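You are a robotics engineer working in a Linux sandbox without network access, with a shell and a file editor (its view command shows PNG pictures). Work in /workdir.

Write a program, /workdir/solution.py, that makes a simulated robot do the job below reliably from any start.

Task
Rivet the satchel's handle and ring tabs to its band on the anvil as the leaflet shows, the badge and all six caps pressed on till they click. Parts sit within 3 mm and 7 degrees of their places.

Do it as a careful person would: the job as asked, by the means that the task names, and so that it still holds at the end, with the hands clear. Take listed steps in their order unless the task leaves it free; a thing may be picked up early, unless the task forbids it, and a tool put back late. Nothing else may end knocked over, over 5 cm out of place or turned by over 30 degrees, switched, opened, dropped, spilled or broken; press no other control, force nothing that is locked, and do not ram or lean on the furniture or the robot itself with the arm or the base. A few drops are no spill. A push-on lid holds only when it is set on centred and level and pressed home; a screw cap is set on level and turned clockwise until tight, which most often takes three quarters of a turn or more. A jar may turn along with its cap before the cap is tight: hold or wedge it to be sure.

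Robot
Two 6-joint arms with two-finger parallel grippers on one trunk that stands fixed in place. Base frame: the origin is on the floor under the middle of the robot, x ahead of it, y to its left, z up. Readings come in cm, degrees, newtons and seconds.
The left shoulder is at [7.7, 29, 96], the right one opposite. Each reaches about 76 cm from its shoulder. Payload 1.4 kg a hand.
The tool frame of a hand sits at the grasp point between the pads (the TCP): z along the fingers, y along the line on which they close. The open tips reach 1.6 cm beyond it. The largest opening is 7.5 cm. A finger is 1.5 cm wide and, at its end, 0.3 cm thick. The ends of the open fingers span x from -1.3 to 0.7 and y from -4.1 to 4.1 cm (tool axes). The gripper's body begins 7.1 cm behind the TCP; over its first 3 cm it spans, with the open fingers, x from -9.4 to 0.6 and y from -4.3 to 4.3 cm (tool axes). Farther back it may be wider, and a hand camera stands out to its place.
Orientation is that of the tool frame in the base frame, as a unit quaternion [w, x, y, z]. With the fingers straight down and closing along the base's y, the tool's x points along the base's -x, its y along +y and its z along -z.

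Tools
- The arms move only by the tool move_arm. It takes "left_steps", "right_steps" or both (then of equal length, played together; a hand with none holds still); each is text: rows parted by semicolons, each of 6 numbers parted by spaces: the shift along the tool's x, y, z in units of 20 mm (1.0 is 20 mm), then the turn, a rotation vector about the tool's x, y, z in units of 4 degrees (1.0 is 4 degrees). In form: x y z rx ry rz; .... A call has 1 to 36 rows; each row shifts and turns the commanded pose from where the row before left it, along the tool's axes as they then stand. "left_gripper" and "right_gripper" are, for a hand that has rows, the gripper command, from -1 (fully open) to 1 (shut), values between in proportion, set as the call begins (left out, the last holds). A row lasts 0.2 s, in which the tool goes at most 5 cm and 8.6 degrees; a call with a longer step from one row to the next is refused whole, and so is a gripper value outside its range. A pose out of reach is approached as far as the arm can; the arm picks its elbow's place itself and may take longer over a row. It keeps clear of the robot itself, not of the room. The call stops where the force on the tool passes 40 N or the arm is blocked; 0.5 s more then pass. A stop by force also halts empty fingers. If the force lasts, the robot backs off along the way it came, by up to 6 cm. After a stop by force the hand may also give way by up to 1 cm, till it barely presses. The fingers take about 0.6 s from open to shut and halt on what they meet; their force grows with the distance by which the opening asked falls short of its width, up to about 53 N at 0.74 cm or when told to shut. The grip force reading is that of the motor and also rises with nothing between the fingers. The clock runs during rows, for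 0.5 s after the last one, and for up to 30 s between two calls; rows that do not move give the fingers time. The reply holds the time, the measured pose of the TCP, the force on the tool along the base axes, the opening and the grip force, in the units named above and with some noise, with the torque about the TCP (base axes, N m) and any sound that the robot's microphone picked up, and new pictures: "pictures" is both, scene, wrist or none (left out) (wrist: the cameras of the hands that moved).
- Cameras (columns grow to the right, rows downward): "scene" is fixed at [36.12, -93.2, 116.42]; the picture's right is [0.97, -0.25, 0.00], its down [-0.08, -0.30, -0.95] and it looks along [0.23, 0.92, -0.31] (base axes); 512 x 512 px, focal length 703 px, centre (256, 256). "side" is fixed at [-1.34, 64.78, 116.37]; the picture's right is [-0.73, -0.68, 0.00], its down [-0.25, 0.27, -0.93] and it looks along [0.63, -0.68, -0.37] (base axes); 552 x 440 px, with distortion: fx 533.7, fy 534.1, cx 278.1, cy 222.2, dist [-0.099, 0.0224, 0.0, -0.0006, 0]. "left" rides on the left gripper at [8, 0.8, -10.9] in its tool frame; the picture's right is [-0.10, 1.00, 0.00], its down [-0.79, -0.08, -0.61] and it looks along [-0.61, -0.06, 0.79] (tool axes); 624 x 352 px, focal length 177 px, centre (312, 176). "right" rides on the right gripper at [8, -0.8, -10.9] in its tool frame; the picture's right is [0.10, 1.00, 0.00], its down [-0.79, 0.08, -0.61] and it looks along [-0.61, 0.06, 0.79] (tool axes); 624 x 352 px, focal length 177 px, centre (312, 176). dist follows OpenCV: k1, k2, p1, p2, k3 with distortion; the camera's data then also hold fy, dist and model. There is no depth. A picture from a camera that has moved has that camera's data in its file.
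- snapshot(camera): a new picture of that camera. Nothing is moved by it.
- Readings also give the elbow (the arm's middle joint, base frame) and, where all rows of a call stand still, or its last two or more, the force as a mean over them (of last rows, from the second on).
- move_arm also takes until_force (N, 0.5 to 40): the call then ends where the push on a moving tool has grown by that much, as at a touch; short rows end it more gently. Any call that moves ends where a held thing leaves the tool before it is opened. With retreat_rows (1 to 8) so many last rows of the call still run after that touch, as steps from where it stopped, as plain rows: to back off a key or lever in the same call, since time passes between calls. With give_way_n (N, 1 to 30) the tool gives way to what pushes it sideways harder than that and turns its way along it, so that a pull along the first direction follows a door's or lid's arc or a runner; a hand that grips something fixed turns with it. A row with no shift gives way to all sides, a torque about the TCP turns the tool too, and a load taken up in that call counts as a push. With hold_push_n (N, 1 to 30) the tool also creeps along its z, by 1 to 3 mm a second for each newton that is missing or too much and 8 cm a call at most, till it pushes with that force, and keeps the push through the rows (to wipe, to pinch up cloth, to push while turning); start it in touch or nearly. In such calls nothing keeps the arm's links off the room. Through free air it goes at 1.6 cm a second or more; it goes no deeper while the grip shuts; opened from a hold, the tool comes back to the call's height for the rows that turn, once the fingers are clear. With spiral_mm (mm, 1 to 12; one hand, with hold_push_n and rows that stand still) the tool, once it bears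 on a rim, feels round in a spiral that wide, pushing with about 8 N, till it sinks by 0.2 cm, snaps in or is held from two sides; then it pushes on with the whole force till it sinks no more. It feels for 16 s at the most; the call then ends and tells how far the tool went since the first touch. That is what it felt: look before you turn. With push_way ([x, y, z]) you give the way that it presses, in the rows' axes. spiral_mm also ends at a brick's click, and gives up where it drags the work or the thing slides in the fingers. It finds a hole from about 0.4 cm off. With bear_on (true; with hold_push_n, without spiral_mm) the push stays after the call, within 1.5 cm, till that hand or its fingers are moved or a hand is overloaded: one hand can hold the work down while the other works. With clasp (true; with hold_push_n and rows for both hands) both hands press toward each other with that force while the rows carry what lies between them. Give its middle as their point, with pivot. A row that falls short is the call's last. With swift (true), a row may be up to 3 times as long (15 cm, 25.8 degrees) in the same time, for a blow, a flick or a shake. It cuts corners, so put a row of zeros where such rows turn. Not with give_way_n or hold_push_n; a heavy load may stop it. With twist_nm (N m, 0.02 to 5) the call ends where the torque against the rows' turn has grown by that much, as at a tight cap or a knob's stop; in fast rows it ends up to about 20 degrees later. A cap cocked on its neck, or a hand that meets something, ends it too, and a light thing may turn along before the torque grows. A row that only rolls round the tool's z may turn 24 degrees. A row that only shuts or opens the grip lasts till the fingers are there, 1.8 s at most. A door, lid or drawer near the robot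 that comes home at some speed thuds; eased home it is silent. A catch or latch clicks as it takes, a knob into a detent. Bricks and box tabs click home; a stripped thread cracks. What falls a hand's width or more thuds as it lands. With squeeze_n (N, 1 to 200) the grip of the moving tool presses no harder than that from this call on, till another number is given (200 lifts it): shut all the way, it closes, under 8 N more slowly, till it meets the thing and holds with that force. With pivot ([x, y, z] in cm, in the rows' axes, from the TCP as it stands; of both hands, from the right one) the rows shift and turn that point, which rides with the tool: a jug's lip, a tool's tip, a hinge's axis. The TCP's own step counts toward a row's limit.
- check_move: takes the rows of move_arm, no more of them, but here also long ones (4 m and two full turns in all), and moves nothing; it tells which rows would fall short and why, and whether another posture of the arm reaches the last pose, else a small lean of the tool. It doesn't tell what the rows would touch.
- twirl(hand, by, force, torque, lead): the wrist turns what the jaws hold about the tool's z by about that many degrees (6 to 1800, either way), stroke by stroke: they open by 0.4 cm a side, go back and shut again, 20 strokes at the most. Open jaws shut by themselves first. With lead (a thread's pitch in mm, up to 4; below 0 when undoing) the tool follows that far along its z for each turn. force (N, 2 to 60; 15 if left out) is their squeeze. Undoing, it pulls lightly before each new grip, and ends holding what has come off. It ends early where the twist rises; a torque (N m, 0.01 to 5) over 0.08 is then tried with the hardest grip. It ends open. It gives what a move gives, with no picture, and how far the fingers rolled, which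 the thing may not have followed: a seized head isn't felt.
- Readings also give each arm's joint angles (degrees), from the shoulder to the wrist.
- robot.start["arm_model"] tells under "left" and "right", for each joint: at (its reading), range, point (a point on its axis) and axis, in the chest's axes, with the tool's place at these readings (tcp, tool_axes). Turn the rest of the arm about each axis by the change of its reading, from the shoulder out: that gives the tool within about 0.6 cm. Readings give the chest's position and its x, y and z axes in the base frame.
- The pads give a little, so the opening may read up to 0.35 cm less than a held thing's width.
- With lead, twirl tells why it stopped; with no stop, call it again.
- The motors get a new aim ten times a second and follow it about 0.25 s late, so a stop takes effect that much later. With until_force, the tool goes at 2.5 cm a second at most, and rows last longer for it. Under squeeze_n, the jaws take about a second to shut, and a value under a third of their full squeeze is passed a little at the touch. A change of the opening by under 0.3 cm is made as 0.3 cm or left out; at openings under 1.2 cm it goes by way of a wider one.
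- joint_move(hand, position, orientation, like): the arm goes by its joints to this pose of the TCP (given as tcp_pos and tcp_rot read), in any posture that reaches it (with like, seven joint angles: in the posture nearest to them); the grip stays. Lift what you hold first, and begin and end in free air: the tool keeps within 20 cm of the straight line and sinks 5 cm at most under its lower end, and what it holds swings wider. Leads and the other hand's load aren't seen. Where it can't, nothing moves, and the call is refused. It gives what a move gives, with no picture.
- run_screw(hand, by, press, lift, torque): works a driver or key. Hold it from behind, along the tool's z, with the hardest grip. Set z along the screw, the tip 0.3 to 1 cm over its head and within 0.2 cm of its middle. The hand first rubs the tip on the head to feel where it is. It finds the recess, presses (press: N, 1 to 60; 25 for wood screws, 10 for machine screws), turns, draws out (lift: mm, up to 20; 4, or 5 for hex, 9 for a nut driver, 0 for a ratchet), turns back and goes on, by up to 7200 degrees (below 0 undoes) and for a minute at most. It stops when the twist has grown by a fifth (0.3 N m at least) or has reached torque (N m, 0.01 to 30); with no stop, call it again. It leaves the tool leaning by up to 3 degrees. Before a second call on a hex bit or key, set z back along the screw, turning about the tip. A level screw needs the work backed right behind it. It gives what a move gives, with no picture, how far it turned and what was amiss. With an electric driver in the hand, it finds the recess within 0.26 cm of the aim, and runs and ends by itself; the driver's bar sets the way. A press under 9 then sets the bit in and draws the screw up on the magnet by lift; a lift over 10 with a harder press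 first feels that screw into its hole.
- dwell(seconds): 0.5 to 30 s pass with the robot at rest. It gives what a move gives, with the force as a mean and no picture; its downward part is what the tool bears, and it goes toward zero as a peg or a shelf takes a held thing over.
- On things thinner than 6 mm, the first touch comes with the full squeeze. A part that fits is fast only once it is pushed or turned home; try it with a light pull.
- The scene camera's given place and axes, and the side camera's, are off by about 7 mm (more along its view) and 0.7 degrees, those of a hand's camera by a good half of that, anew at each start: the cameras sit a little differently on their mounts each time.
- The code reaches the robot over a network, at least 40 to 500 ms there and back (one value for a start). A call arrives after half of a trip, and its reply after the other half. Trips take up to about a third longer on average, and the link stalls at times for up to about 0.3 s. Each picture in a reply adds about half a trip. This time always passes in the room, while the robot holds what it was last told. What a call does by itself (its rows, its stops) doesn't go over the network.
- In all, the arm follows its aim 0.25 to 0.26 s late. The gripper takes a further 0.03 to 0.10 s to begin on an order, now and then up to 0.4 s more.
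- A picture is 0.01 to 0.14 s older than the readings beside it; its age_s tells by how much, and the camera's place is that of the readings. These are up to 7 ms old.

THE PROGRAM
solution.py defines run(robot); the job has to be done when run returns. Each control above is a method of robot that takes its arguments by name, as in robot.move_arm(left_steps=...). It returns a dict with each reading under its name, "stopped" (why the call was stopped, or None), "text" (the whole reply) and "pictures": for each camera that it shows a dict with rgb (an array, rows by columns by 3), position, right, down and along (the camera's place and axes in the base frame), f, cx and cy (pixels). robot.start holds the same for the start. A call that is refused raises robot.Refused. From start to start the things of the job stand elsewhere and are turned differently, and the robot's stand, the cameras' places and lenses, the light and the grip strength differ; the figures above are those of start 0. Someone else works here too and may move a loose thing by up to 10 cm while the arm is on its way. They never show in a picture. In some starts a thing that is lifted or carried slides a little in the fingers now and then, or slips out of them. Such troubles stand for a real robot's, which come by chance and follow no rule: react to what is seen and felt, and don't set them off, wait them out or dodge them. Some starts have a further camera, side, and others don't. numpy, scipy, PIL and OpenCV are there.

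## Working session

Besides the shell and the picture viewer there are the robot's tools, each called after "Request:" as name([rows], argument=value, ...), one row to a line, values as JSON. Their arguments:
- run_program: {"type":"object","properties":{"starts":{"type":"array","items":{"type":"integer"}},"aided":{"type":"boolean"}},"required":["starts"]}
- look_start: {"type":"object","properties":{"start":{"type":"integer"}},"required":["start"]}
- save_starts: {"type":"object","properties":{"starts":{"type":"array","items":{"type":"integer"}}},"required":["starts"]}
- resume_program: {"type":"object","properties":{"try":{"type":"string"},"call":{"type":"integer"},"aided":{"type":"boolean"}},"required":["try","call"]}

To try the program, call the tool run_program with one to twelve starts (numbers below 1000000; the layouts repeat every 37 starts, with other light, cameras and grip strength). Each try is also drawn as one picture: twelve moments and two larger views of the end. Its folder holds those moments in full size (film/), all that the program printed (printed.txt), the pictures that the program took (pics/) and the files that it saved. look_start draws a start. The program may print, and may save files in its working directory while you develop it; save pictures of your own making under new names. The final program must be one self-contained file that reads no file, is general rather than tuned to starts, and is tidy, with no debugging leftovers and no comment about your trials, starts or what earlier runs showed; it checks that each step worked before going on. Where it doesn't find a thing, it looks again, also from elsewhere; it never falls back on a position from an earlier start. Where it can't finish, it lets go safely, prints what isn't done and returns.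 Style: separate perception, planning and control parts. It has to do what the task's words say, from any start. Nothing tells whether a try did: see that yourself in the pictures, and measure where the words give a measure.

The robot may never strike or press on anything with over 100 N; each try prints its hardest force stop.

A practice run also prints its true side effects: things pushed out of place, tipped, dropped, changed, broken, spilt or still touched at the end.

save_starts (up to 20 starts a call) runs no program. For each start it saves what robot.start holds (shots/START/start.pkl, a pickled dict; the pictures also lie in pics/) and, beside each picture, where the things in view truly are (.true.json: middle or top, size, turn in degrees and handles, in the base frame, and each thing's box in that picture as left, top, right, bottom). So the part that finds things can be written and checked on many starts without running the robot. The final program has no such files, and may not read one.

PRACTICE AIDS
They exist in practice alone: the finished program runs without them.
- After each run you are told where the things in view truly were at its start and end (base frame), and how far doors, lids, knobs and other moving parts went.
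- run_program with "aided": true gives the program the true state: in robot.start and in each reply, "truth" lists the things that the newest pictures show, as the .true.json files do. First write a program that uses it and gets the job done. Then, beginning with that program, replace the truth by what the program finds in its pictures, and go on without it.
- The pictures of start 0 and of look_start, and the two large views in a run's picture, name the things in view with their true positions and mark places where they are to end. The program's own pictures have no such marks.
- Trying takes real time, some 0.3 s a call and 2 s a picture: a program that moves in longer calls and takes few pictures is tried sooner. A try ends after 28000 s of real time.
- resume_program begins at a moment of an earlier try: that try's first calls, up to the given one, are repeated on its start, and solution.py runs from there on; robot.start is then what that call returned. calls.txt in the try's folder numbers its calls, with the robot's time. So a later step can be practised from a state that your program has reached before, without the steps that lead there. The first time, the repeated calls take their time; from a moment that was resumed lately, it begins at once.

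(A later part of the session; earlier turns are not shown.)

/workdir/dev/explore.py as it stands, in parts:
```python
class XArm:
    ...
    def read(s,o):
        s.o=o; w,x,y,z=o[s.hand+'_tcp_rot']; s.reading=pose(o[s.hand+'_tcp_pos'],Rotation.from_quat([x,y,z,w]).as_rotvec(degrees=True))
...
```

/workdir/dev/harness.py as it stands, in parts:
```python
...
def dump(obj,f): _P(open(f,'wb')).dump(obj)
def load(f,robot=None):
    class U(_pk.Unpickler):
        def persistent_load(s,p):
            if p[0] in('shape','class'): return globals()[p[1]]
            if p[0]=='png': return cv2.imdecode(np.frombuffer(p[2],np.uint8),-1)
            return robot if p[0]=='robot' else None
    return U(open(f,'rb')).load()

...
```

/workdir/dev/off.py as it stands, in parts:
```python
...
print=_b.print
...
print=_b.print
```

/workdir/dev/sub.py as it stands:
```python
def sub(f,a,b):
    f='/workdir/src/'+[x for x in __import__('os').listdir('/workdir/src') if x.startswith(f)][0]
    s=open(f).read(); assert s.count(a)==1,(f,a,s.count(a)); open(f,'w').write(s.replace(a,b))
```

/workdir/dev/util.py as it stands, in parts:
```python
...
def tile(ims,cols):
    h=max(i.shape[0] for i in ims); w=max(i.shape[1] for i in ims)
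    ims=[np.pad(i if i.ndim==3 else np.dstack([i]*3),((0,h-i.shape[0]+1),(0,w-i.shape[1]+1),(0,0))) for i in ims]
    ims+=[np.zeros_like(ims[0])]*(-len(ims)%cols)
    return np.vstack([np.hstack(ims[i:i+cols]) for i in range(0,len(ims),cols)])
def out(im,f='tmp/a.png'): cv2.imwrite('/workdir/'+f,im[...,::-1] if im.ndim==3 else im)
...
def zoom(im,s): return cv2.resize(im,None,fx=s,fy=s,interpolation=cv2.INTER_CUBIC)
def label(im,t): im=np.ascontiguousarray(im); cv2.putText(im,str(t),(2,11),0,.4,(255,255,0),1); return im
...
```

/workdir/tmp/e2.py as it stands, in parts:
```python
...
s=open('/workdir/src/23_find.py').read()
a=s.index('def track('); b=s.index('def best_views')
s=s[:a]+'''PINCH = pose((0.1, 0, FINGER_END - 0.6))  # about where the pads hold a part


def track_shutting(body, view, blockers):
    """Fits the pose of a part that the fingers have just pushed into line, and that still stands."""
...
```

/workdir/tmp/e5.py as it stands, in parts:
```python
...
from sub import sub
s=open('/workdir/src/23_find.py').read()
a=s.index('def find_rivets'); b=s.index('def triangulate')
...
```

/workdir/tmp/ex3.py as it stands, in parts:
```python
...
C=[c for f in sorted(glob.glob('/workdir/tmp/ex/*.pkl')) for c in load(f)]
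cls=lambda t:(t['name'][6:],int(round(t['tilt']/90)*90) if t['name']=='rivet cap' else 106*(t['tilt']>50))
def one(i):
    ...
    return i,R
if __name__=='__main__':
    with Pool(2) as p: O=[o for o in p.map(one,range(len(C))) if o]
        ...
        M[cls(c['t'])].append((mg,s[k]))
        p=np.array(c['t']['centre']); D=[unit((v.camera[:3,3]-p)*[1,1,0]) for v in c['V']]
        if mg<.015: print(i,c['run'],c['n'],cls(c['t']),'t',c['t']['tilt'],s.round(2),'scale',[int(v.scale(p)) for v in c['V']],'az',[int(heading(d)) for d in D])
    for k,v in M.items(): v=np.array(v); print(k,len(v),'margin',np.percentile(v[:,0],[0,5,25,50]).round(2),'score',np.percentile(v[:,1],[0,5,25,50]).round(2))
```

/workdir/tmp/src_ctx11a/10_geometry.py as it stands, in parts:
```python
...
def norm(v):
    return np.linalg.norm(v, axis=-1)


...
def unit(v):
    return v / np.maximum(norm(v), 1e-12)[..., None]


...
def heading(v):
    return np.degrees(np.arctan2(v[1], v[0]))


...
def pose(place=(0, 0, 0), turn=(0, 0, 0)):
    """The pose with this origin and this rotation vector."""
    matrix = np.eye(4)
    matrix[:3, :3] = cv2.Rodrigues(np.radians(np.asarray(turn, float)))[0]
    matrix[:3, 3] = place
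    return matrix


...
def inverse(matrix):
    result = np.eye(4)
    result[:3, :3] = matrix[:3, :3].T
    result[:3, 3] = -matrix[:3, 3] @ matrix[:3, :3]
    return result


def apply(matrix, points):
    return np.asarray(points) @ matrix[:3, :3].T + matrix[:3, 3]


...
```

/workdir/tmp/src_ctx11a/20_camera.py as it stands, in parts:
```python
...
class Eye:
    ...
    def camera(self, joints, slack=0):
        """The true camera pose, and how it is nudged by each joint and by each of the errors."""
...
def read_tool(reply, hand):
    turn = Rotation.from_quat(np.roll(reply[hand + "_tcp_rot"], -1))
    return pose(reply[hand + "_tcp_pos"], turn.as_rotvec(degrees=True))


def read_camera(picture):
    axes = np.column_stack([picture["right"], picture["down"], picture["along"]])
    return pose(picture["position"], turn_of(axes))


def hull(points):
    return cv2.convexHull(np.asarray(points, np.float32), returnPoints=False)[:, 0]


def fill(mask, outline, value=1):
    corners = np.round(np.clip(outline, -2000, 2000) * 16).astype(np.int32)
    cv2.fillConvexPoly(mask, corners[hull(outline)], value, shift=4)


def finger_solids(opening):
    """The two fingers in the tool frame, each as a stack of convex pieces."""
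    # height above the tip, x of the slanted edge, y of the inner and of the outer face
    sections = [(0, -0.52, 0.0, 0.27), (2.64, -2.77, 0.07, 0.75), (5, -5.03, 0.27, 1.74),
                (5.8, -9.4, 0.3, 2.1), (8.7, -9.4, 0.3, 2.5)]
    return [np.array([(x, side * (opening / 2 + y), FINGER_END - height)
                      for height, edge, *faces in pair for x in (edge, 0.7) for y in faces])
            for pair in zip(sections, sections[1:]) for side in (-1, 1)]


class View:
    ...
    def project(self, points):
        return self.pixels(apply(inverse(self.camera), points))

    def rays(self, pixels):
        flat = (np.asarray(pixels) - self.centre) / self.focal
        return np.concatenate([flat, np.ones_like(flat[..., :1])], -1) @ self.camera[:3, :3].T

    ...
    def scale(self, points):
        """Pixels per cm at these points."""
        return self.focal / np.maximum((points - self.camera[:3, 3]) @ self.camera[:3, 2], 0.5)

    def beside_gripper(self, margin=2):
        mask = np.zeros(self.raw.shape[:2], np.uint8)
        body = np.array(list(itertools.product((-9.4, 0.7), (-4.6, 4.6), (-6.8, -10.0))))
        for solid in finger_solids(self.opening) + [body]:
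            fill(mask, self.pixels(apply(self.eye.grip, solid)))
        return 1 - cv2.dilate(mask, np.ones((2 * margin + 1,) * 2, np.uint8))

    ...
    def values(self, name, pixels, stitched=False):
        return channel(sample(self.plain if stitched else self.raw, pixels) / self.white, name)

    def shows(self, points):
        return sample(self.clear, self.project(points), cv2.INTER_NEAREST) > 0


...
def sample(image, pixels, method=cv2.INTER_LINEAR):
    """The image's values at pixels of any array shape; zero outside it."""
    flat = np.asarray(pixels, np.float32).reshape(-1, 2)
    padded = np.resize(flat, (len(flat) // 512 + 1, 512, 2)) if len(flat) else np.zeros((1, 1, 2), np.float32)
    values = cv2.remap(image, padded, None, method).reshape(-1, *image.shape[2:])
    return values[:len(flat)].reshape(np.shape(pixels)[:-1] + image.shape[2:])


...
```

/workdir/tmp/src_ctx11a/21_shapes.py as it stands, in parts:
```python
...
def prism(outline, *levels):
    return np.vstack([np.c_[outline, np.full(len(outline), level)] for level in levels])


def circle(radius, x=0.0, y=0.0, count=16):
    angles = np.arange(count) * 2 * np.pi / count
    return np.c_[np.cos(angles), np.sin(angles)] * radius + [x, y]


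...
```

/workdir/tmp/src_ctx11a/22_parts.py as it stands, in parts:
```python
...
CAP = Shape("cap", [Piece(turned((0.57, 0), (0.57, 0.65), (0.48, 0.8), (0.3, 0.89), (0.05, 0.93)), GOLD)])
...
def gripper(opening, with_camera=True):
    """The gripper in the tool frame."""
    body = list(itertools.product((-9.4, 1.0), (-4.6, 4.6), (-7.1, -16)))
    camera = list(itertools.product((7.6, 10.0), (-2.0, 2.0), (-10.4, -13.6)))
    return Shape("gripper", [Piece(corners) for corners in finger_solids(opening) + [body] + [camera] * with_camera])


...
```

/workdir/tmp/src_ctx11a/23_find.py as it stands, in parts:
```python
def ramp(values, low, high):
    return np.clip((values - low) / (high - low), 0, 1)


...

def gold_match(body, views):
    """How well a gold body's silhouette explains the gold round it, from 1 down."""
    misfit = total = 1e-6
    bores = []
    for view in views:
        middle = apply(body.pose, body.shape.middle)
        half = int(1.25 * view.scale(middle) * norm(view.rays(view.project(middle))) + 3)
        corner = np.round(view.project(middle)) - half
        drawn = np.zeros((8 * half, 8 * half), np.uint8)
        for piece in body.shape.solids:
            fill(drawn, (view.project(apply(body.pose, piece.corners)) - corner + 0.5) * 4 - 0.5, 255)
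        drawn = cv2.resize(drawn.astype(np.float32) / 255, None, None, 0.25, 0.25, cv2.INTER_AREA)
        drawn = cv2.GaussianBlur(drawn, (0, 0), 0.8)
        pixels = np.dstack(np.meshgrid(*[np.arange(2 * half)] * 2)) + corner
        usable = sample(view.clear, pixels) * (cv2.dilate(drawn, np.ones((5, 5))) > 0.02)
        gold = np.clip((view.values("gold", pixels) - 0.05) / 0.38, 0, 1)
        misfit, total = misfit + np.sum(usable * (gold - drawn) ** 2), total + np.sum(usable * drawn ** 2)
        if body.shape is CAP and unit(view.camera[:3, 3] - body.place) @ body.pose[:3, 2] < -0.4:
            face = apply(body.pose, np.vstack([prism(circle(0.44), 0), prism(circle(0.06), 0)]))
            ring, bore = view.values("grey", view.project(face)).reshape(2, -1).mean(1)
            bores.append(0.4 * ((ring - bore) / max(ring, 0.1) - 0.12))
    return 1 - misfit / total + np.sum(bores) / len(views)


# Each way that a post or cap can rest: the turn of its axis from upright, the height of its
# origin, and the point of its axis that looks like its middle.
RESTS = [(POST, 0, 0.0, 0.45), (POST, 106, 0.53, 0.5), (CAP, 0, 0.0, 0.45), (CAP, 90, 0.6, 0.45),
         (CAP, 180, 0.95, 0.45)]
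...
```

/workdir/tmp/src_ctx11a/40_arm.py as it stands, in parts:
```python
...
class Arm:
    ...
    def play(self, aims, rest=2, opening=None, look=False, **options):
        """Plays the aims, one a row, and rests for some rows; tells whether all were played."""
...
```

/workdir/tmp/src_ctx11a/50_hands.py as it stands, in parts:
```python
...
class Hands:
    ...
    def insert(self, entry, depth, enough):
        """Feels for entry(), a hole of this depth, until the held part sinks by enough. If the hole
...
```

```bash
cd /workdir && ls runs/045_start9 runs/045_start9/film | head -40; cat > tmp/g1.py <<'E'
exec(open('/workdir/dev/off.py').read())
import pickle
ims=[]
for k in (0,3,25,12):
    S=pickle.load(open('/workdir/shots/%d/start.pkl'%k,'rb'))
    for cam in ('scene','side'):
        if cam not in S['pictures']: continue
        p=S['pictures'][cam]; C=read_camera(p)
        for h in ('right','left'):
            T=read_tool(S,h); pr=lambda P:(lambda s:s[...,:2]/s[...,2:]*p['f']+[p['cx'],p['cy']])(apply(inverse(C)@T,P))
            c=pr(np.array([-2.,0,-6])); s=p['f']/norm(T[:3,3]-C[:3,3]); r=int(13*s)
            if c.min()<r or c[0]>p['rgb'].shape[1]-r or c[1]>p['rgb'].shape[0]-r: continue
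            z=480/(2*r); x0,y0=(c-r).astype(int); im=np.ascontiguousarray(zoom(p['rgb'][y0:y0+2*r,x0:x0+2*r],z))
            im=np.clip((im/255.)**.6*255,0,255).astype(np.uint8)
            for pc in gripper(7.5).pieces:
                u=(pr(pc.corners)-[x0,y0])*z; cv2.polylines(im,[u[hull(u)].astype(np.int32)],True,(255,0,0),1)
            ims.append(label(im,'%d %s %s'%(k,cam,h)))
out(tile(ims[:4],2)); print(len(ims))
E
python3 tmp/g1.py
```

```text
runs/045_start9:
calls.txt
dev.txt
end.pkl
film
film.png
log.txt
pics
printed.txt
solution.py
survey.pkl
v

runs/045_start9/film:
00_0s.png
01_62s.png
02_145s.png
03_265s.png
04_410s.png
05_634s.png
06_874s.png
07_1137s.png
08_1402s.png
09_1729s.png
10_2129s.png
11_2579s.png
11
```

View /workdir/tmp/a.png

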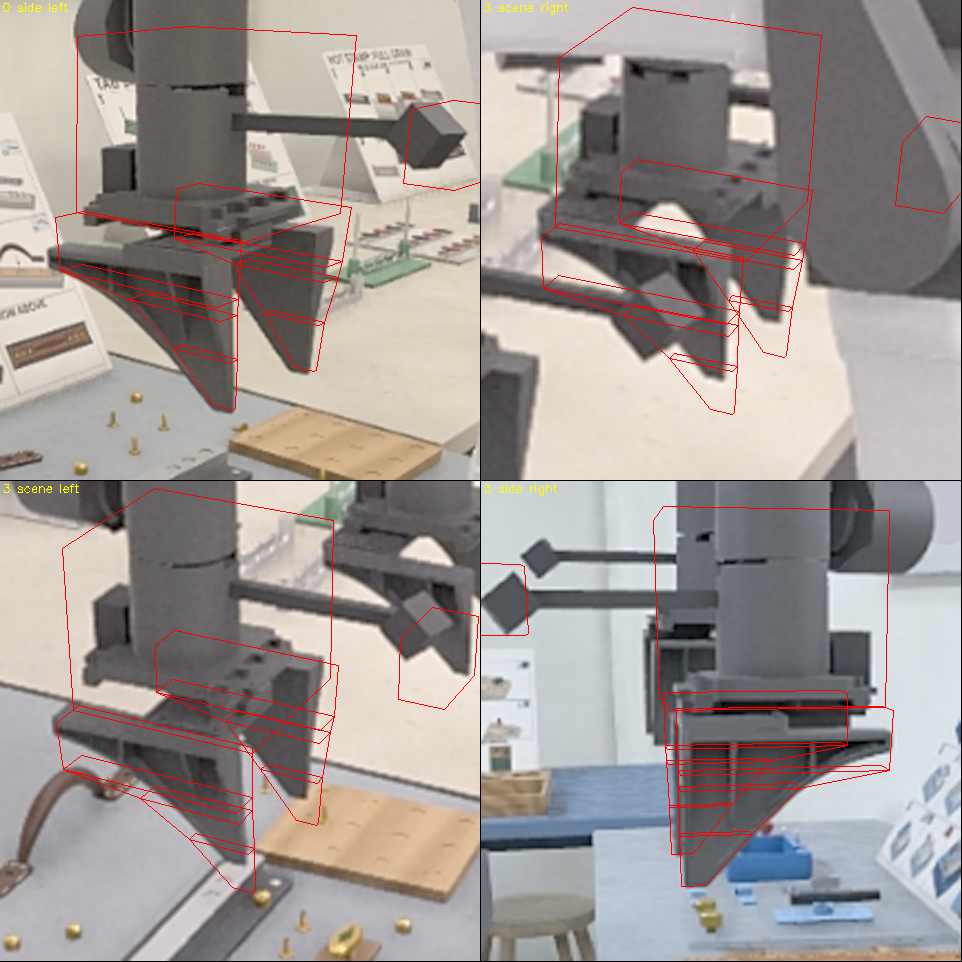

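```bash
cd /workdir && cp -r src tmp/src_ctx12a && cat > tmp/p1.py <<'E'
import sys; sys.path.insert(0,'/workdir/dev')
from sub import sub
s=open('/workdir/src/23_find.py').read()
old=s[s.index('def gold_match'):s.index('# Each way that a post or cap can rest')]
new='''def silhouette(view, body):
    """The pixels round a small body, and how much of each it covers."""
    middle = apply(body.pose, body.shape.middle)
    half = int(1.25 * view.scale(middle) * norm(view.rays(view.project(middle))) + 3)
    corner = np.round(view.project(middle)) - half
    drawn = np.zeros((8 * half, 8 * half), np.uint8)
    for piece in body.shape.solids:
        fill(drawn, (view.project(apply(body.pose, piece.corners)) - corner + 0.5) * 4 - 0.5, 255)
    drawn = cv2.resize(drawn.astype(np.float32) / 255, None, None, 0.25, 0.25, cv2.INTER_AREA)
    return np.dstack(np.meshgrid(*[np.arange(2 * half)] * 2)) + corner, cv2.GaussianBlur(drawn, (0, 0), 0.8)


def bore_evidence(view, cap, shift):
    """Above zero if a cap's dark bore shows where it should, below if it does not."""
    facing = -unit(view.camera[:3, 3] - cap.place) @ cap.pose[:3, 2]
    expected = 0.5 * ramp(facing * view.scale(cap.place), 2, 8)
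    if expected == 0:
        return 0
    ring, bore = view.values("grey", view.project(apply(cap.pose, BORE_PROBES)) + shift)
    DBG.append((facing * view.scale(cap.place), 1 - np.percentile(bore, 25) / max(np.percentile(ring, 35), 0.1)))  #D
    return expected * (min(1 - np.percentile(bore, 25) / max(np.percentile(ring, 35), 0.1), expected) - expected / 2)


def gold_match(body, views, play=0.25):
    """How well a gold body explains the gold round it, from about 1 down; each view may be off by the play."""
    misfit = total = 1e-6
    evidence = 0
    for view in views:
        pixels, drawn = silhouette(view, body)
        near, shift = cv2.dilate(drawn, np.ones((5, 5))) > 0.02, np.zeros(2)
        limit = play * view.scale(body.place)
        for step in (1, 1, 0):
            usable = sample(view.clear, pixels + shift) * near
            gold = ramp(view.values("gold", pixels + shift), 0.05, 0.43)
            seen, modelled = (np.tensordot(usable * each + 1e-9, pixels) / np.sum(usable * each + 1e-9)
                              for each in (gold, drawn))
            shift = np.clip(shift + step * (seen - modelled), -limit, limit)
        misfit, total = misfit + np.sum(usable * (gold - drawn) ** 2), total + np.sum(usable * drawn ** 2)
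        if body.shape is CAP:
            evidence += bore_evidence(view, body, shift)
    return 1 - misfit / total + np.clip(evidence, -0.15, 0.15)


'''
sub('23',old,'BORE_PROBES = np.array([prism(circle(0.42), 0), prism(circle(0.1), 0)])\nDBG = []  #D\n\n\n'+new)
sub('20','(5.8, -9.4, 0.3, 2.1)','(6.4, -9.4, 0.3, 2.1)')
E
python3 tmp/p1.py && cat >> tmp/ex3.py <<'E'
    B=collections.defaultdict(list)
    for i,R in O:
        c=C[i]; k=[(r[0].name,r[1]) for r in RESTS].index(cls(c['t']))
        for v in c['V']: v.clear=v.beside_gripper()
        for j in (3,4):
            DBG.clear(); gold_match(R[j][1],c['V'])
            for f,x in DBG: B[(j==k,j,int(np.digitize(f,[4,6,8,12])))].append(x)
    for k in sorted(B): print(k,len(B[k]),np.percentile(B[k],[0,10,50,90,100]).round(2))
E
time python3 tmp/ex3.py
```

```text
52 040_start2 [29, 33, 35] ('cap', 0) t 0 [0.44 0.72 0.99 1.08 0.81] scale [14, 24, 13] az [107, -175, 86]
73 040_start25 [39, 50, 60] ('cap', 0) t 0 [0.58 0.91 0.96 0.95 0.78] scale [12, 15, 12] az [154, 165, 154]
81 040_start3 [491, 498, 514] ('cap', 0) t 0 [0.6  0.76 0.98 1.08 0.82] scale [13, 14, 15] az [50, -82, -142]
111 040_start4 [432, 434, 436] ('post', 106) t 83 [0.44 0.67 0.58 0.73 0.51] scale [24, 19, 22] az [146, -140, 95]
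112 040_start4 [432, 434, 436] ('post', 106) t 84 [0.43 0.57 0.62 0.77 0.5 ] scale [19, 20, 16] az [127, -163, 95]
116 040_start4 [618, 621, 623] ('post', 106) t 83 [0.5  0.7  0.65 0.78 0.48] scale [14, 22, 24] az [-118, 148, 122]
117 040_start4 [618, 621, 623] ('post', 106) t 84 [0.43 0.59 0.61 0.74 0.75] scale [16, 16, 17] az [-129, 131, 112]
127 040_start5 [41, 43, 85] ('cap', 0) t 0 [0.61 0.95 0.93 0.93 0.75] scale [12, 12, 12] az [-158, 173, -159]
132 040_start5 [514, 516, 518] ('cap', 0) t 0 [0.58 0.92 0.94 0.94 0.77] scale [12, 12, 12] az [-158, 174, -133]
136 040_start5 [600, 602, 604] ('cap', 0) t 0 [0.58 0.93 0.94 0.93 0.77] scale [12, 12, 12] az [-158, 174, -132]
140 040_start5 [680, 682, 684] ('cap', 0) t 0 [0.6  0.93 0.94 0.93 0.76] scale [12, 12, 12] az [-158, 174, -132]
146 040_start5 [762, 764, 766] ('cap', 0) t 0 [0.59 0.92 0.95 0.93 0.77] scale [12, 12, 12] az [-159, 174, -132]
150 040_start5 [850, 852, 854] ('cap', 0) t 0 [0.57 0.93 0.94 0.92 0.76] scale [12, 12, 12] az [-158, 174, -132]
187 042_start0 [685, 687, 695] ('post', 0) t 0 [0.48 0.5  0.59 0.53 0.49] scale [12, 25, 13] az [-129, -170, 67]
198 042_start1 [44, 62, 96] ('cap', 0) t 0 [0.24 0.62 0.78 0.81 0.76] scale [17, 14, 21] az [46, -1, -58]
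199 042_start1 [55, 58, 93] ('cap', 0) t 0 [0.48 0.73 0.97 0.96 0.78] scale [27, 24, 14] az [101, -36, 96]
220 042_start1 [264, 267, 269] ('cap', 0) t 0 [0.4  0.76 0.98 1.07 0.81] scale [18, 20, 27] az [94, -87, -154]
237 042_start16 [327, 329, 332] ('cap', 0) t 0 [0.54 0.65 0.89 0.94 0.81] scale [20, 13, 12] az [-104, -46, 147]
250 042_start2 [59, 62, 98] ('cap', 0) t 0 [0.39 0.65 0.76 0.78 0.7 ] scale [23, 21, 27] az [88, -33, 96]
258 042_start2 [782, 785, 787] ('post', 106) t 105 [0.27 0.48 0.61 0.7  0.63] scale [32, 17, 15] az [93, -174, 141]
259 042_start2 [782, 785, 787] ('post', 106) t 105 [0.22 0.53 0.62 0.66 0.54] scale [24, 22, 16] az [80, -179, 130]
262 042_start2 [782, 785, 787] ('cap', 0) t 0 [0.16 0.52 0.7  0.75 0.69] scale [22, 20, 12] az [93, 170, 132]
263 042_start2 [762, 776, 780] ('cap', 0) t 0 [0.38 0.8  0.98 1.04 0.78] scale [14, 24, 23] az [97, 74, 149]
266 042_start2 [887, 890, 892] ('post', 106) t 105 [0.33 0.53 0.64 0.72 0.65] scale [32, 17, 15] az [93, -172, 141]
269 042_start2 [887, 890, 892] ('cap', 0) t 0 [0.11 0.52 0.73 0.74 0.67] scale [22, 19, 12] az [93, 172, 132]
270 042_start2 [867, 881, 885] ('cap', 0) t 0 [0.37 0.8  0.95 0.98 0.76] scale [15, 25, 23] az [97, 72, 150]
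283 042_start21 [244, 248, 250] ('cap', 0) t 0 [0.57 0.87 0.92 0.93 0.77] scale [50, 13, 13] az [150, -87, -109]
290 042_start25 [45, 47, 70] ('cap', 0) t 0 [0.47 0.87 0.98 1.04 0.79] scale [18, 12, 43] az [106, -109, -117]
325 042_start3 [597, 624, 629] ('cap', 0) t 0 [0.39 0.84 0.95 0.93 0.83] scale [14, 15, 13] az [-136, 171, -129]
346 042_start31 [41, 43, 52] ('cap', 0) t 0 [0.06 0.82 0.85 0.76 0.84] scale [14, 13, 12] az [165, 121, -62]
358 042_start31 [466, 468, 491] ('cap', 0) t 0 [0.18 0.71 0.78 0.78 0.72] scale [13, 16, 12] az [156, 105, -63]
370 042_start31 [712, 714, 742] ('cap', 0) t 0 [0.19 0.7  0.8  0.81 0.71] scale [13, 16, 12] az [156, 105, -62]
373 042_start31 [838, 853, 868] ('cap', 180) t 180 [0.25 0.94 0.92 0.87 0.9 ] scale [12, 14, 14] az [-76, -83, -83]
388 042_start5 [47, 49, 51] ('cap', 0) t 0 [0.38 0.7  0.83 0.97 0.73] scale [16, 15, 14] az [131, -159, -117]
391 042_start5 [534, 536, 538] ('cap', 0) t 0 [0.23 0.86 0.99 1.1  0.78] scale [19, 19, 20] az [-144, 179, -110]
393 042_start5 [504, 506, 511] ('cap', 0) t 0 [0.27 0.78 0.87 0.86 0.85] scale [16, 14, 15] az [98, 157, 174]
401 042_start5 [702, 704, 707] ('cap', 0) t 0 [0.5  0.81 0.98 1.06 0.79] scale [34, 13, 34] az [109, 61, -5]
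409 042_start5 [872, 874, 877] ('cap', 0) t 0 [0.51 0.81 0.98 1.06 0.78] scale [35, 13, 34] az [109, 61, -6]
419 042_start8 [46, 49, 71] ('cap', 0) t 0 [0.4  0.76 0.89 0.99 0.7 ] scale [37, 20, 12] az [-116, 31, 38]
420 042_start8 [61, 64, 130] ('cap', 0) t 0 [0.38 0.79 0.95 0.96 0.94] scale [25, 16, 24] az [150, -57, 150]
430 042_start8 [258, 267, 269] ('cap', 0) t 0 [0.43 0.89 0.98 1.05 0.79] scale [16, 40, 13] az [135, 115, -133]
431 042_start8 [235, 237, 240] ('cap', 0) t 0 [0.49 0.8  0.93 1.03 0.76] scale [14, 37, 20] az [95, -116, 31]
438 042_start8 [399, 401, 417] ('cap', 0) t 0 [0.44 0.69 0.78 0.84 0.74] scale [14, 29, 14] az [-36, -109, 94]
456 042_start8 [670, 672, 688] ('cap', 0) t 0 [0.45 0.71 0.89 0.92 0.79] scale [15, 29, 14] az [-36, -108, 95]
470 042_start9 [40, 43, 85] ('cap', 0) t 0 [0.17 0.85 0.85 0.9  0.92] scale [12, 17, 12] az [65, -107, 64]
538 045_start6 [705, 707, 709] ('cap', 0) t 0 [0.63 0.76 0.95 0.94 0.77] scale [16, 13, 13] az [-174, -99, 153]
541 045_start6 [864, 866, 869] ('cap', 0) t 0 [0.71 0.59 0.96 0.96 0.8 ] scale [19, 14, 15] az [-124, -28, 146]
542 045_start6 [893, 895, 897] ('cap', 180) t 153 [0.66 0.66 0.9  0.87 0.73] scale [14, 15, 15] az [50, 138, -151]
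('post', 0) 93 margin [-0.11  0.14  0.22  0.27] score [0.42 0.69 0.85 0.91]
('cap', 90) 11 margin [0.02 0.02 0.09 0.15] score [0.93 0.95 1.   1.05]
('cap', 0) 214 margin [-0.15 -0.07  0.03  0.05] score [0.7  0.81 0.96 0.98]
('post', 106) 14 margin [-0.22 -0.21 -0.15 -0.02] score [0.48 0.51 0.58 0.68]
('cap', 180) 18 margin [-0.16 -0.06  0.1   0.14] score [0.73 0.88 0.97 1.06]
real	1m11.473s
user	1m56.616s
sys	0m1.486s
```

```bash
cd /workdir && cat > tmp/ex4.py <<'E'
exec(open('/workdir/tmp/ex3.py').read().split("if __name__")[0])
with Pool(2) as p: O=[o for o in p.map(one2,range(len(C))) if o] if 0 else None
E
cat > tmp/ex4.py <<'E'
exec(open('/workdir/tmp/ex3.py').read().split("if __name__")[0])
_be=bore_evidence
def feats(i):
    global bore_evidence
    if C[i]['t']['name']!='rivet cap': return []
    bore_evidence=_be
    o=one(i)
    if not o: return []
    c=C[i]; k=[(r[0].name,r[1]) for r in RESTS].index(cls(c['t'])); F=[]
    for j in (3,4):
        def be(view,cap,shift):
            f=-unit(view.camera[:3,3]-cap.place)@cap.pose[:3,2]
            if f>.2:
                A,B=np.meshgrid(*[np.linspace(-.7,.7,29)]*2)
                F.append((j==k,j,f,view.scale(cap.place),view.values('rgb',view.project(apply(cap.pose,np.dstack([A,B,0*A])))+shift),i))
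            return 0
        bore_evidence=be; gold_match(o[1][j][1],c['V'])
    return F
with Pool(2) as p: F=sum(p.map(feats,range(len(C))),[])
pickle.dump(F,open('/workdir/tmp/F.pkl','wb'))
T=[f for f in F if f[0]]; N=[f for f in F if not f[0] and f[1]==3]
sc=lambda f:f[4].mean(2)[12:17,12:17].min()/np.median(f[4].mean(2)[5:24,5:24])
N.sort(key=sc)
out(tile([label(zoom(u8(f[4],0,1.6),2),'%.1f %d'%(f[2],f[3])) for f in T[:68]+N[:68]],17)); print(len(T),len(N))
E
time python3 tmp/ex4.py
```

```text
60 93/workdir/tmp/ex4.py:22: RuntimeWarning: invalid value encountered in scalar divide
  sc=lambda f:f[4].mean(2)[12:17,12:17].min()/np.median(f[4].mean(2)[5:24,5:24])

real	0m45.371s
user	1m15.363s
sys	0m1.345s
```

View /workdir/tmp/a.png

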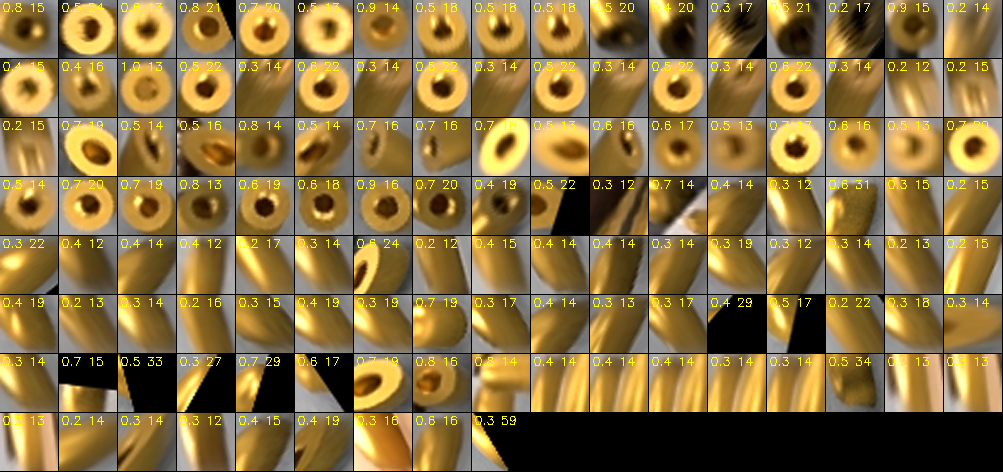

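```bash
cd /workdir && cat > tmp/p2.py <<'E'
import sys; sys.path.insert(0,'/workdir/dev')
from sub import sub
s=open('/workdir/src/23_find.py').read()
old=s[s.index('def bore_evidence'):s.index('def gold_match')]
sub('23',old,'''def bore_shows(view, cap):
    """How well a view should show a cap's bore, from 0 to 1."""
    facing = -unit(view.camera[:3, 3] - cap.place) @ cap.pose[:3, 2]
    return ramp(facing, 0.3, 0.55) * ramp(view.scale(cap.place), 6, 12) * view.shows(apply(cap.pose, BORE_PROBES)).all()


def bore_darkness(view, cap, shift):
    """How much darker than most of the rim round it a cap's bore is."""
    rim, bore = view.values("grey", view.project(apply(cap.pose, BORE_PROBES)) + shift)
    return 1 - bore.min() / max(np.percentile(rim, 20), 0.05)


''')
sub('23','''        if body.shape is CAP:
            evidence += bore_evidence(view, body, shift)
    return 1 - misfit / total + np.clip(evidence, -0.15, 0.15)''','''        if body.shape is CAP and bore_shows(view, body):
            evidence += bore_shows(view, body) * np.clip(0.6 * (bore_darkness(view, body, shift) - 0.1), -0.08, 0.12)
    return 1 - misfit / total + np.clip(evidence, -0.15, 0.15)''')
sub('23','DBG = []  #D\n','')
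E
python3 tmp/p2.py; python3 - <<'E'
s=open('/workdir/tmp/ex3.py').read(); open('/workdir/tmp/ex3.py','w').write(s[:s.index('    B=collections')].replace("'az',[int(heading(d)) for d in D])","'az',[int(heading(d)) for d in D],'bore',[round(float(bore_shows(v,R[3][1])),1) for v in c['V']])").replace("        p=np.array(c['t']['centre']); D=","        for v in c['V']: v.clear=v.beside_gripper()\n        p=np.array(c['t']['centre']); D=").replace('mg<.015','mg<.01'))
E
time python3 tmp/ex3.py
```

```text
26 040_start0 [813, 815, 817] ('cap', 0) t 0 [0.43 0.76 0.82 0.86 0.7 ] scale [13, 13, 13] az [-159, -118, 173] bore [1.0, 1.0, 1.0]
38 040_start13 [230, 232, 235] ('cap', 0) t 0 [0.56 0.6  0.98 0.95 1.02] scale [17, 13, 13] az [-53, 168, 59] bore [0.0, 0.0, 0.0]
77 040_start3 [33, 37, 46] ('cap', 0) t 0 [0.45 0.71 0.87 0.89 0.73] scale [13, 12, 20] az [118, 174, 177] bore [0.0, 1.0, 0.0]
111 040_start4 [432, 434, 436] ('post', 106) t 83 [0.44 0.67 0.58 0.72 0.71] scale [24, 19, 22] az [146, -140, 95] bore [1.0, 0.0, 1.0]
112 040_start4 [432, 434, 436] ('post', 106) t 84 [0.43 0.57 0.62 0.77 0.71] scale [19, 20, 16] az [127, -163, 95] bore [1.0, 0.0, 1.0]
116 040_start4 [618, 621, 623] ('post', 106) t 83 [0.5  0.7  0.65 0.77 0.71] scale [14, 22, 24] az [-118, 148, 122] bore [1.0, 0.0, 0.0]
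117 040_start4 [618, 621, 623] ('post', 106) t 84 [0.43 0.59 0.61 0.68 0.75] scale [16, 16, 17] az [-129, 131, 112] bore [0.0, 1.0, 1.0]
127 040_start5 [41, 43, 85] ('cap', 0) t 0 [0.61 0.95 0.93 0.94 0.75] scale [12, 12, 12] az [-158, 173, -159] bore [0.0, 0.0, 0.0]
132 040_start5 [514, 516, 518] ('cap', 0) t 0 [0.58 0.92 0.94 0.94 0.78] scale [12, 12, 12] az [-158, 174, -133] bore [0.0, 0.0, 0.0]
136 040_start5 [600, 602, 604] ('cap', 0) t 0 [0.58 0.93 0.94 0.93 0.77] scale [12, 12, 12] az [-158, 174, -132] bore [0.0, 0.0, 0.0]
140 040_start5 [680, 682, 684] ('cap', 0) t 0 [0.6  0.93 0.94 0.94 0.78] scale [12, 12, 12] az [-158, 174, -132] bore [0.0, 0.0, 0.0]
146 040_start5 [762, 764, 766] ('cap', 0) t 0 [0.59 0.92 0.95 0.94 0.77] scale [12, 12, 12] az [-159, 174, -132] bore [0.0, 0.0, 0.0]
150 040_start5 [850, 852, 854] ('cap', 0) t 0 [0.57 0.93 0.94 0.93 0.76] scale [12, 12, 12] az [-158, 174, -132] bore [0.0, 0.0, 0.0]
181 042_start0 [378, 380, 383] ('cap', 0) t 0 [0.41 0.61 0.99 0.94 0.98] scale [12, 19, 15] az [-113, 177, -75] bore [0.0, 0.0, 0.0]
187 042_start0 [685, 687, 695] ('post', 0) t 0 [0.48 0.5  0.59 0.63 0.57] scale [12, 25, 13] az [-129, -170, 67] bore [0.0, 1.0, 0.0]
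188 042_start0 [644, 647, 649] ('cap', 90) t 90 [0.5  0.76 0.89 0.82 0.78] scale [22, 16, 19] az [63, -70, -99] bore [0.0, 1.0, 0.0]
192 042_start0 [819, 825, 828] ('cap', 0) t 0 [0.25 0.73 0.87 0.92 0.85] scale [13, 17, 16] az [142, 172, -125] bore [1.0, 0.0, 0.0]
198 042_start1 [44, 62, 96] ('cap', 0) t 0 [0.24 0.62 0.78 0.81 0.81] scale [17, 14, 21] az [46, -1, -58] bore [0.0, 0.0, 0.0]
216 042_start1 [257, 264, 267] ('cap', 0) t 0 [0.4  0.76 0.95 0.91 0.95] scale [16, 15, 19] az [129, 119, -118] bore [0.0, 0.0, 0.0]
237 042_start16 [327, 329, 332] ('cap', 0) t 0 [0.54 0.65 0.89 0.94 0.93] scale [20, 13, 12] az [-104, -46, 147] bore [0.0, 0.0, 0.0]
248 042_start2 [39, 42, 64] ('cap', 0) t 0 [0.53 0.65 0.98 0.88 0.99] scale [20, 25, 13] az [-154, 106, -103] bore [0.0, 0.0, 0.4]
250 042_start2 [59, 62, 98] ('cap', 0) t 0 [0.39 0.65 0.76 0.8  0.85] scale [23, 21, 27] az [88, -33, 96] bore [0.0, 0.0, 0.0]
258 042_start2 [782, 785, 787] ('post', 106) t 105 [0.27 0.48 0.61 0.73 0.61] scale [32, 17, 15] az [93, -174, 141] bore [0.0, 1.0, 1.0]
259 042_start2 [782, 785, 787] ('post', 106) t 105 [0.22 0.53 0.62 0.66 0.58] scale [24, 22, 16] az [80, -179, 130] bore [0.0, 0.0, 0.0]
266 042_start2 [887, 890, 892] ('post', 106) t 105 [0.33 0.53 0.64 0.63 0.64] scale [32, 17, 15] az [93, -172, 141] bore [0.0, 1.0, 1.0]
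269 042_start2 [887, 890, 892] ('cap', 0) t 0 [0.11 0.52 0.73 0.74 0.67] scale [22, 19, 12] az [93, 172, 132] bore [0.0, 0.0, 0.0]
283 042_start21 [244, 248, 250] ('cap', 0) t 0 [0.57 0.87 0.92 1.   0.85] scale [50, 13, 13] az [150, -87, -109] bore [0.0, 1.0, 0.1]
295 042_start25 [43, 45, 56] ('cap', 0) t 0 [0.36 0.82 0.97 0.86 0.96] scale [15, 16, 16] az [-140, 157, 142] bore [0.0, 0.0, 0.6]
338 042_start31 [37, 39, 41] ('post', 0) t 0 [0.42 0.18 0.22 0.45 0.22] scale [17, 13, 12] az [-175, 130, -128] bore [1.0, 1.0, 0.0]
345 042_start31 [41, 43, 87] ('cap', 0) t 0 [0.41 0.8  0.9  0.84 0.9 ] scale [19, 16, 17] az [168, 109, 157] bore [0.0, 0.0, 0.0]
354 042_start31 [384, 386, 408] ('cap', 0) t 0 [0.19 0.68 0.75 0.78 0.74] scale [13, 16, 12] az [156, 105, -62] bore [0.0, 0.0, 1.0]
358 042_start31 [466, 468, 491] ('cap', 0) t 0 [0.18 0.71 0.78 0.74 0.77] scale [13, 16, 12] az [156, 105, -63] bore [0.0, 0.0, 0.0]
373 042_start31 [838, 853, 868] ('cap', 180) t 180 [0.25 0.94 0.92 0.87 0.89] scale [12, 14, 14] az [-76, -83, -83] bore [0.0, 0.0, 0.0]
388 042_start5 [47, 49, 51] ('cap', 0) t 0 [0.38 0.7  0.83 0.8  0.84] scale [16, 15, 14] az [131, -159, -117] bore [0.0, 1.0, 0.0]
393 042_start5 [504, 506, 511] ('cap', 0) t 0 [0.27 0.78 0.87 0.86 0.89] scale [16, 14, 15] az [98, 157, 174] bore [0.0, 0.0, 0.0]
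420 042_start8 [61, 64, 130] ('cap', 0) t 0 [0.38 0.79 0.95 0.96 0.93] scale [25, 16, 24] az [150, -57, 150] bore [0.0, 0.0, 0.0]
438 042_start8 [399, 401, 417] ('cap', 0) t 0 [0.44 0.69 0.78 0.91 0.81] scale [14, 29, 14] az [-36, -109, 94] bore [0.0, 0.0, 0.1]
456 042_start8 [670, 672, 688] ('cap', 0) t 0 [0.45 0.71 0.89 0.91 0.86] scale [15, 29, 14] az [-36, -108, 95] bore [0.0, 0.0, 0.3]
470 042_start9 [40, 43, 85] ('cap', 0) t 0 [0.17 0.85 0.85 0.9  0.92] scale [12, 17, 12] az [65, -107, 64] bore [0.0, 0.0, 0.0]
502 045_start15 [47, 49, 69] ('cap', 180) t 153 [0.59 0.75 0.95 1.1  1.09] scale [17, 13, 14] az [134, 85, 151] bore [1.0, 0.0, 1.0]
503 045_start15 [47, 56, 59] ('cap', 0) t 0 [0.34 0.72 0.91 0.9  0.82] scale [13, 13, 12] az [109, -178, -127] bore [1.0, 0.4, 0.0]
538 045_start6 [705, 707, 709] ('cap', 0) t 0 [0.63 0.76 0.95 0.94 0.83] scale [16, 13, 13] az [-174, -99, 153] bore [0.0, 0.0, 0.0]
541 045_start6 [864, 866, 869] ('cap', 0) t 0 [0.71 0.59 0.96 0.96 0.81] scale [19, 14, 15] az [-124, -28, 146] bore [0.0, 0.0, 0.0]
542 045_start6 [893, 895, 897] ('cap', 180) t 153 [0.66 0.66 0.9  0.88 0.84] scale [14, 15, 15] az [50, 138, -151] bore [0.0, 0.0, 0.5]
554 045_start9 [780, 782, 784] ('cap', 0) t 0 [0.64 0.64 0.99 0.93 0.99] scale [18, 14, 17] az [-55, -175, 124] bore [0.0, 0.0, 0.0]
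('post', 0) 93 margin [-0.15  0.08  0.2   0.25] score [0.42 0.69 0.85 0.91]
('cap', 90) 11 margin [-0.07 -0.03  0.03  0.13] score [0.82 0.87 0.97 1.02]
('cap', 0) 214 margin [-0.13 -0.02  0.02  0.04] score [0.7  0.81 0.96 0.98]
('post', 106) 14 margin [-0.25 -0.22 -0.13 -0.01] score [0.48 0.51 0.58 0.68]
('cap', 180) 18 margin [-0.06 -0.05  0.12  0.13] score [0.84 0.89 1.   1.06]
real	0m54.301s
user	1m31.323s
sys	0m1.177s
```

```bash
cd /workdir && cat > tmp/ex4.py <<'E'
exec(open('/workdir/tmp/ex3.py').read().split("if __name__")[0])
_bd=bore_darkness
def feats(i):
    global bore_darkness
    if C[i]['t']['name']!='rivet cap': return []
    bore_darkness=_bd
    o=one(i)
    if not o: return []
    c=C[i]; k=[(r[0].name,r[1]) for r in RESTS].index(cls(c['t'])); F=[]
    if o[1][k][0]<.85 or k!=2 and c['t']['tilt']%90>10: return []
    for j in (3,4):
        if k not in (2,j): continue
        def bd(view,cap,shift):
            px,dr=silhouette(view,cap); g=view.values('rgb',px+shift)[dr>.9]
            rim,bore=view.values("rgb", view.project(apply(cap.pose, BORE_PROBES)) + shift)
            if bore_shows(view,cap)>.6: F.append((j==k,j,view.scale(cap.place),g,rim,bore,i))
            return 0
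        bore_darkness=bd; gold_match(o[1][j][1],c['V'])
    return F
with Pool(2) as p: F=sum(p.map(feats,range(len(C))),[])
pickle.dump(F,open('/workdir/tmp/F.pkl','wb'))
E
python3 tmp/ex4.py; cat > tmp/ex5.py <<'E'
import pickle,numpy as np
np.set_printoptions(precision=2,suppress=True,linewidth=200)
F=pickle.load(open('/workdir/tmp/F.pkl','rb'))
P=np.percentile
def show(name,f):
    print(name)
    for t in (True,False):
        for j in (3,4): v=np.array([f(*x[3:6]) for x in F if x[0]==t and x[1]==j]); print('  ',t,j,len(v),P(v,[0,5,15,50,85,95,100]))
g=lambda a:a.mean(-1)
show('rim20',lambda a,r,b:1-g(b).min()/P(g(r),20))
show('all25',lambda a,r,b:1-g(b).min()/P(g(a),25))
show('both',lambda a,r,b:1-g(b).min()/min(P(g(a),30),P(g(r),20)))
G=lambda a:a[...,1]
show('both green',lambda a,r,b:1-G(b).min()/min(P(G(a),30),P(G(r),20)))
show('both green 40',lambda a,r,b:1-G(b).min()/min(P(G(a),40),P(G(r),15)))
show('redness',lambda a,r,b:((b[:,0]-b[:,1])/(b[:,0]+b[:,1])).max()-np.median((a[:,0]-a[:,1])/(a[:,0]+a[:,1])))
E
python3 tmp/ex5.py
```

```text
rim20
   True 3 7 [0.4  0.42 0.45 0.67 0.71 0.78 0.81]
   True 4 28 [0.31 0.48 0.68 0.82 0.87 0.9  0.9 ]
   False 3 14 [-0.27 -0.27 -0.25 -0.17  0.22  0.29  0.31]
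   False 4 315 [-0.56 -0.3  -0.2  -0.03  0.08  0.14  0.21]
all25
   True 3 7 [0.49 0.5  0.53 0.71 0.81 0.82 0.82]
   True 4 28 [ nan 0.12 0.39 0.62 0.74 0.81 0.81]
   False 3 14 [-0.1  -0.09 -0.06 -0.01  0.21  0.26  0.26]
   False 4 315 [  nan -1.28 -0.96 -0.63 -0.4  -0.27 -0.02]
both
   True 3 7 [0.4  0.42 0.45 0.67 0.71 0.78 0.81]
   True 4 28 [0.1  0.19 0.4  0.63 0.75 0.81 0.82]
   False 3 14 [-0.27 -0.27 -0.25 -0.17  0.19  0.25  0.29]
   False 4 315 [  nan -1.2  -0.86 -0.56 -0.34 -0.2  -0.07]
both green
   True 3 7 [0.42 0.44 0.47 0.72 0.81 0.85 0.87]
   True 4 28 [0.11 0.21 0.4  0.72 0.82 0.89 0.91]
   False 3 14 [-0.27 -0.26 -0.23 -0.18  0.17  0.23  0.25]
   False 4 315 [  nan -1.2  -0.86 -0.56 -0.34 -0.21 -0.07]
both green 40
   True 3 7 [0.37 0.4  0.45 0.69 0.79 0.84 0.87]
   True 4 28 [0.23 0.31 0.45 0.73 0.82 0.89 0.91]
   False 3 14 [-1.2  -0.61 -0.29 -0.22  0.16  0.18  0.22]
   False 4 315 [  nan -0.93 -0.68 -0.45 -0.23 -0.12 -0.03]
redness
   True 3 7 [0.14 0.15 0.18 0.22 0.35 0.36 0.37]
   True 4 28 [nan nan nan nan nan nan nan]
   False 3 14 [nan nan nan nan nan nan nan]
   False 4 315 [nan nan nan nan nan nan nan]/workdir/tmp/ex5.py:11: RuntimeWarning: divide by zero encountered in scalar divide
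  show('all25',lambda a,r,b:1-g(b).min()/P(g(a),25))
numpy/lib/_function_base_impl.py:4673: RuntimeWarning: invalid value encountered in multiply
  lerp_interpolation = asanyarray(add(a, diff_b_a * t, out=out))
numpy/lib/_function_base_impl.py:4671: RuntimeWarning: invalid value encountered in subtract
  diff_b_a = subtract(b, a)
/workdir/tmp/ex5.py:12: RuntimeWarning: divide by zero encountered in scalar divide
  show('both',lambda a,r,b:1-g(b).min()/min(P(g(a),30),P(g(r),20)))
/workdir/tmp/ex5.py:14: RuntimeWarning: divide by zero encountered in scalar divide
  show('both green',lambda a,r,b:1-G(b).min()/min(P(G(a),30),P(G(r),20)))
/workdir/tmp/ex5.py:15: RuntimeWarning: divide by zero encountered in scalar divide
  show('both green 40',lambda a,r,b:1-G(b).min()/min(P(G(a),40),P(G(r),15)))
/workdir/tmp/ex5.py:16: RuntimeWarning: invalid value encountered in divide
  show('redness',lambda a,r,b:((b[:,0]-b[:,1])/(b[:,0]+b[:,1])).max()-np.median((a[:,0]-a[:,1])/(a[:,0]+a[:,1])))
```

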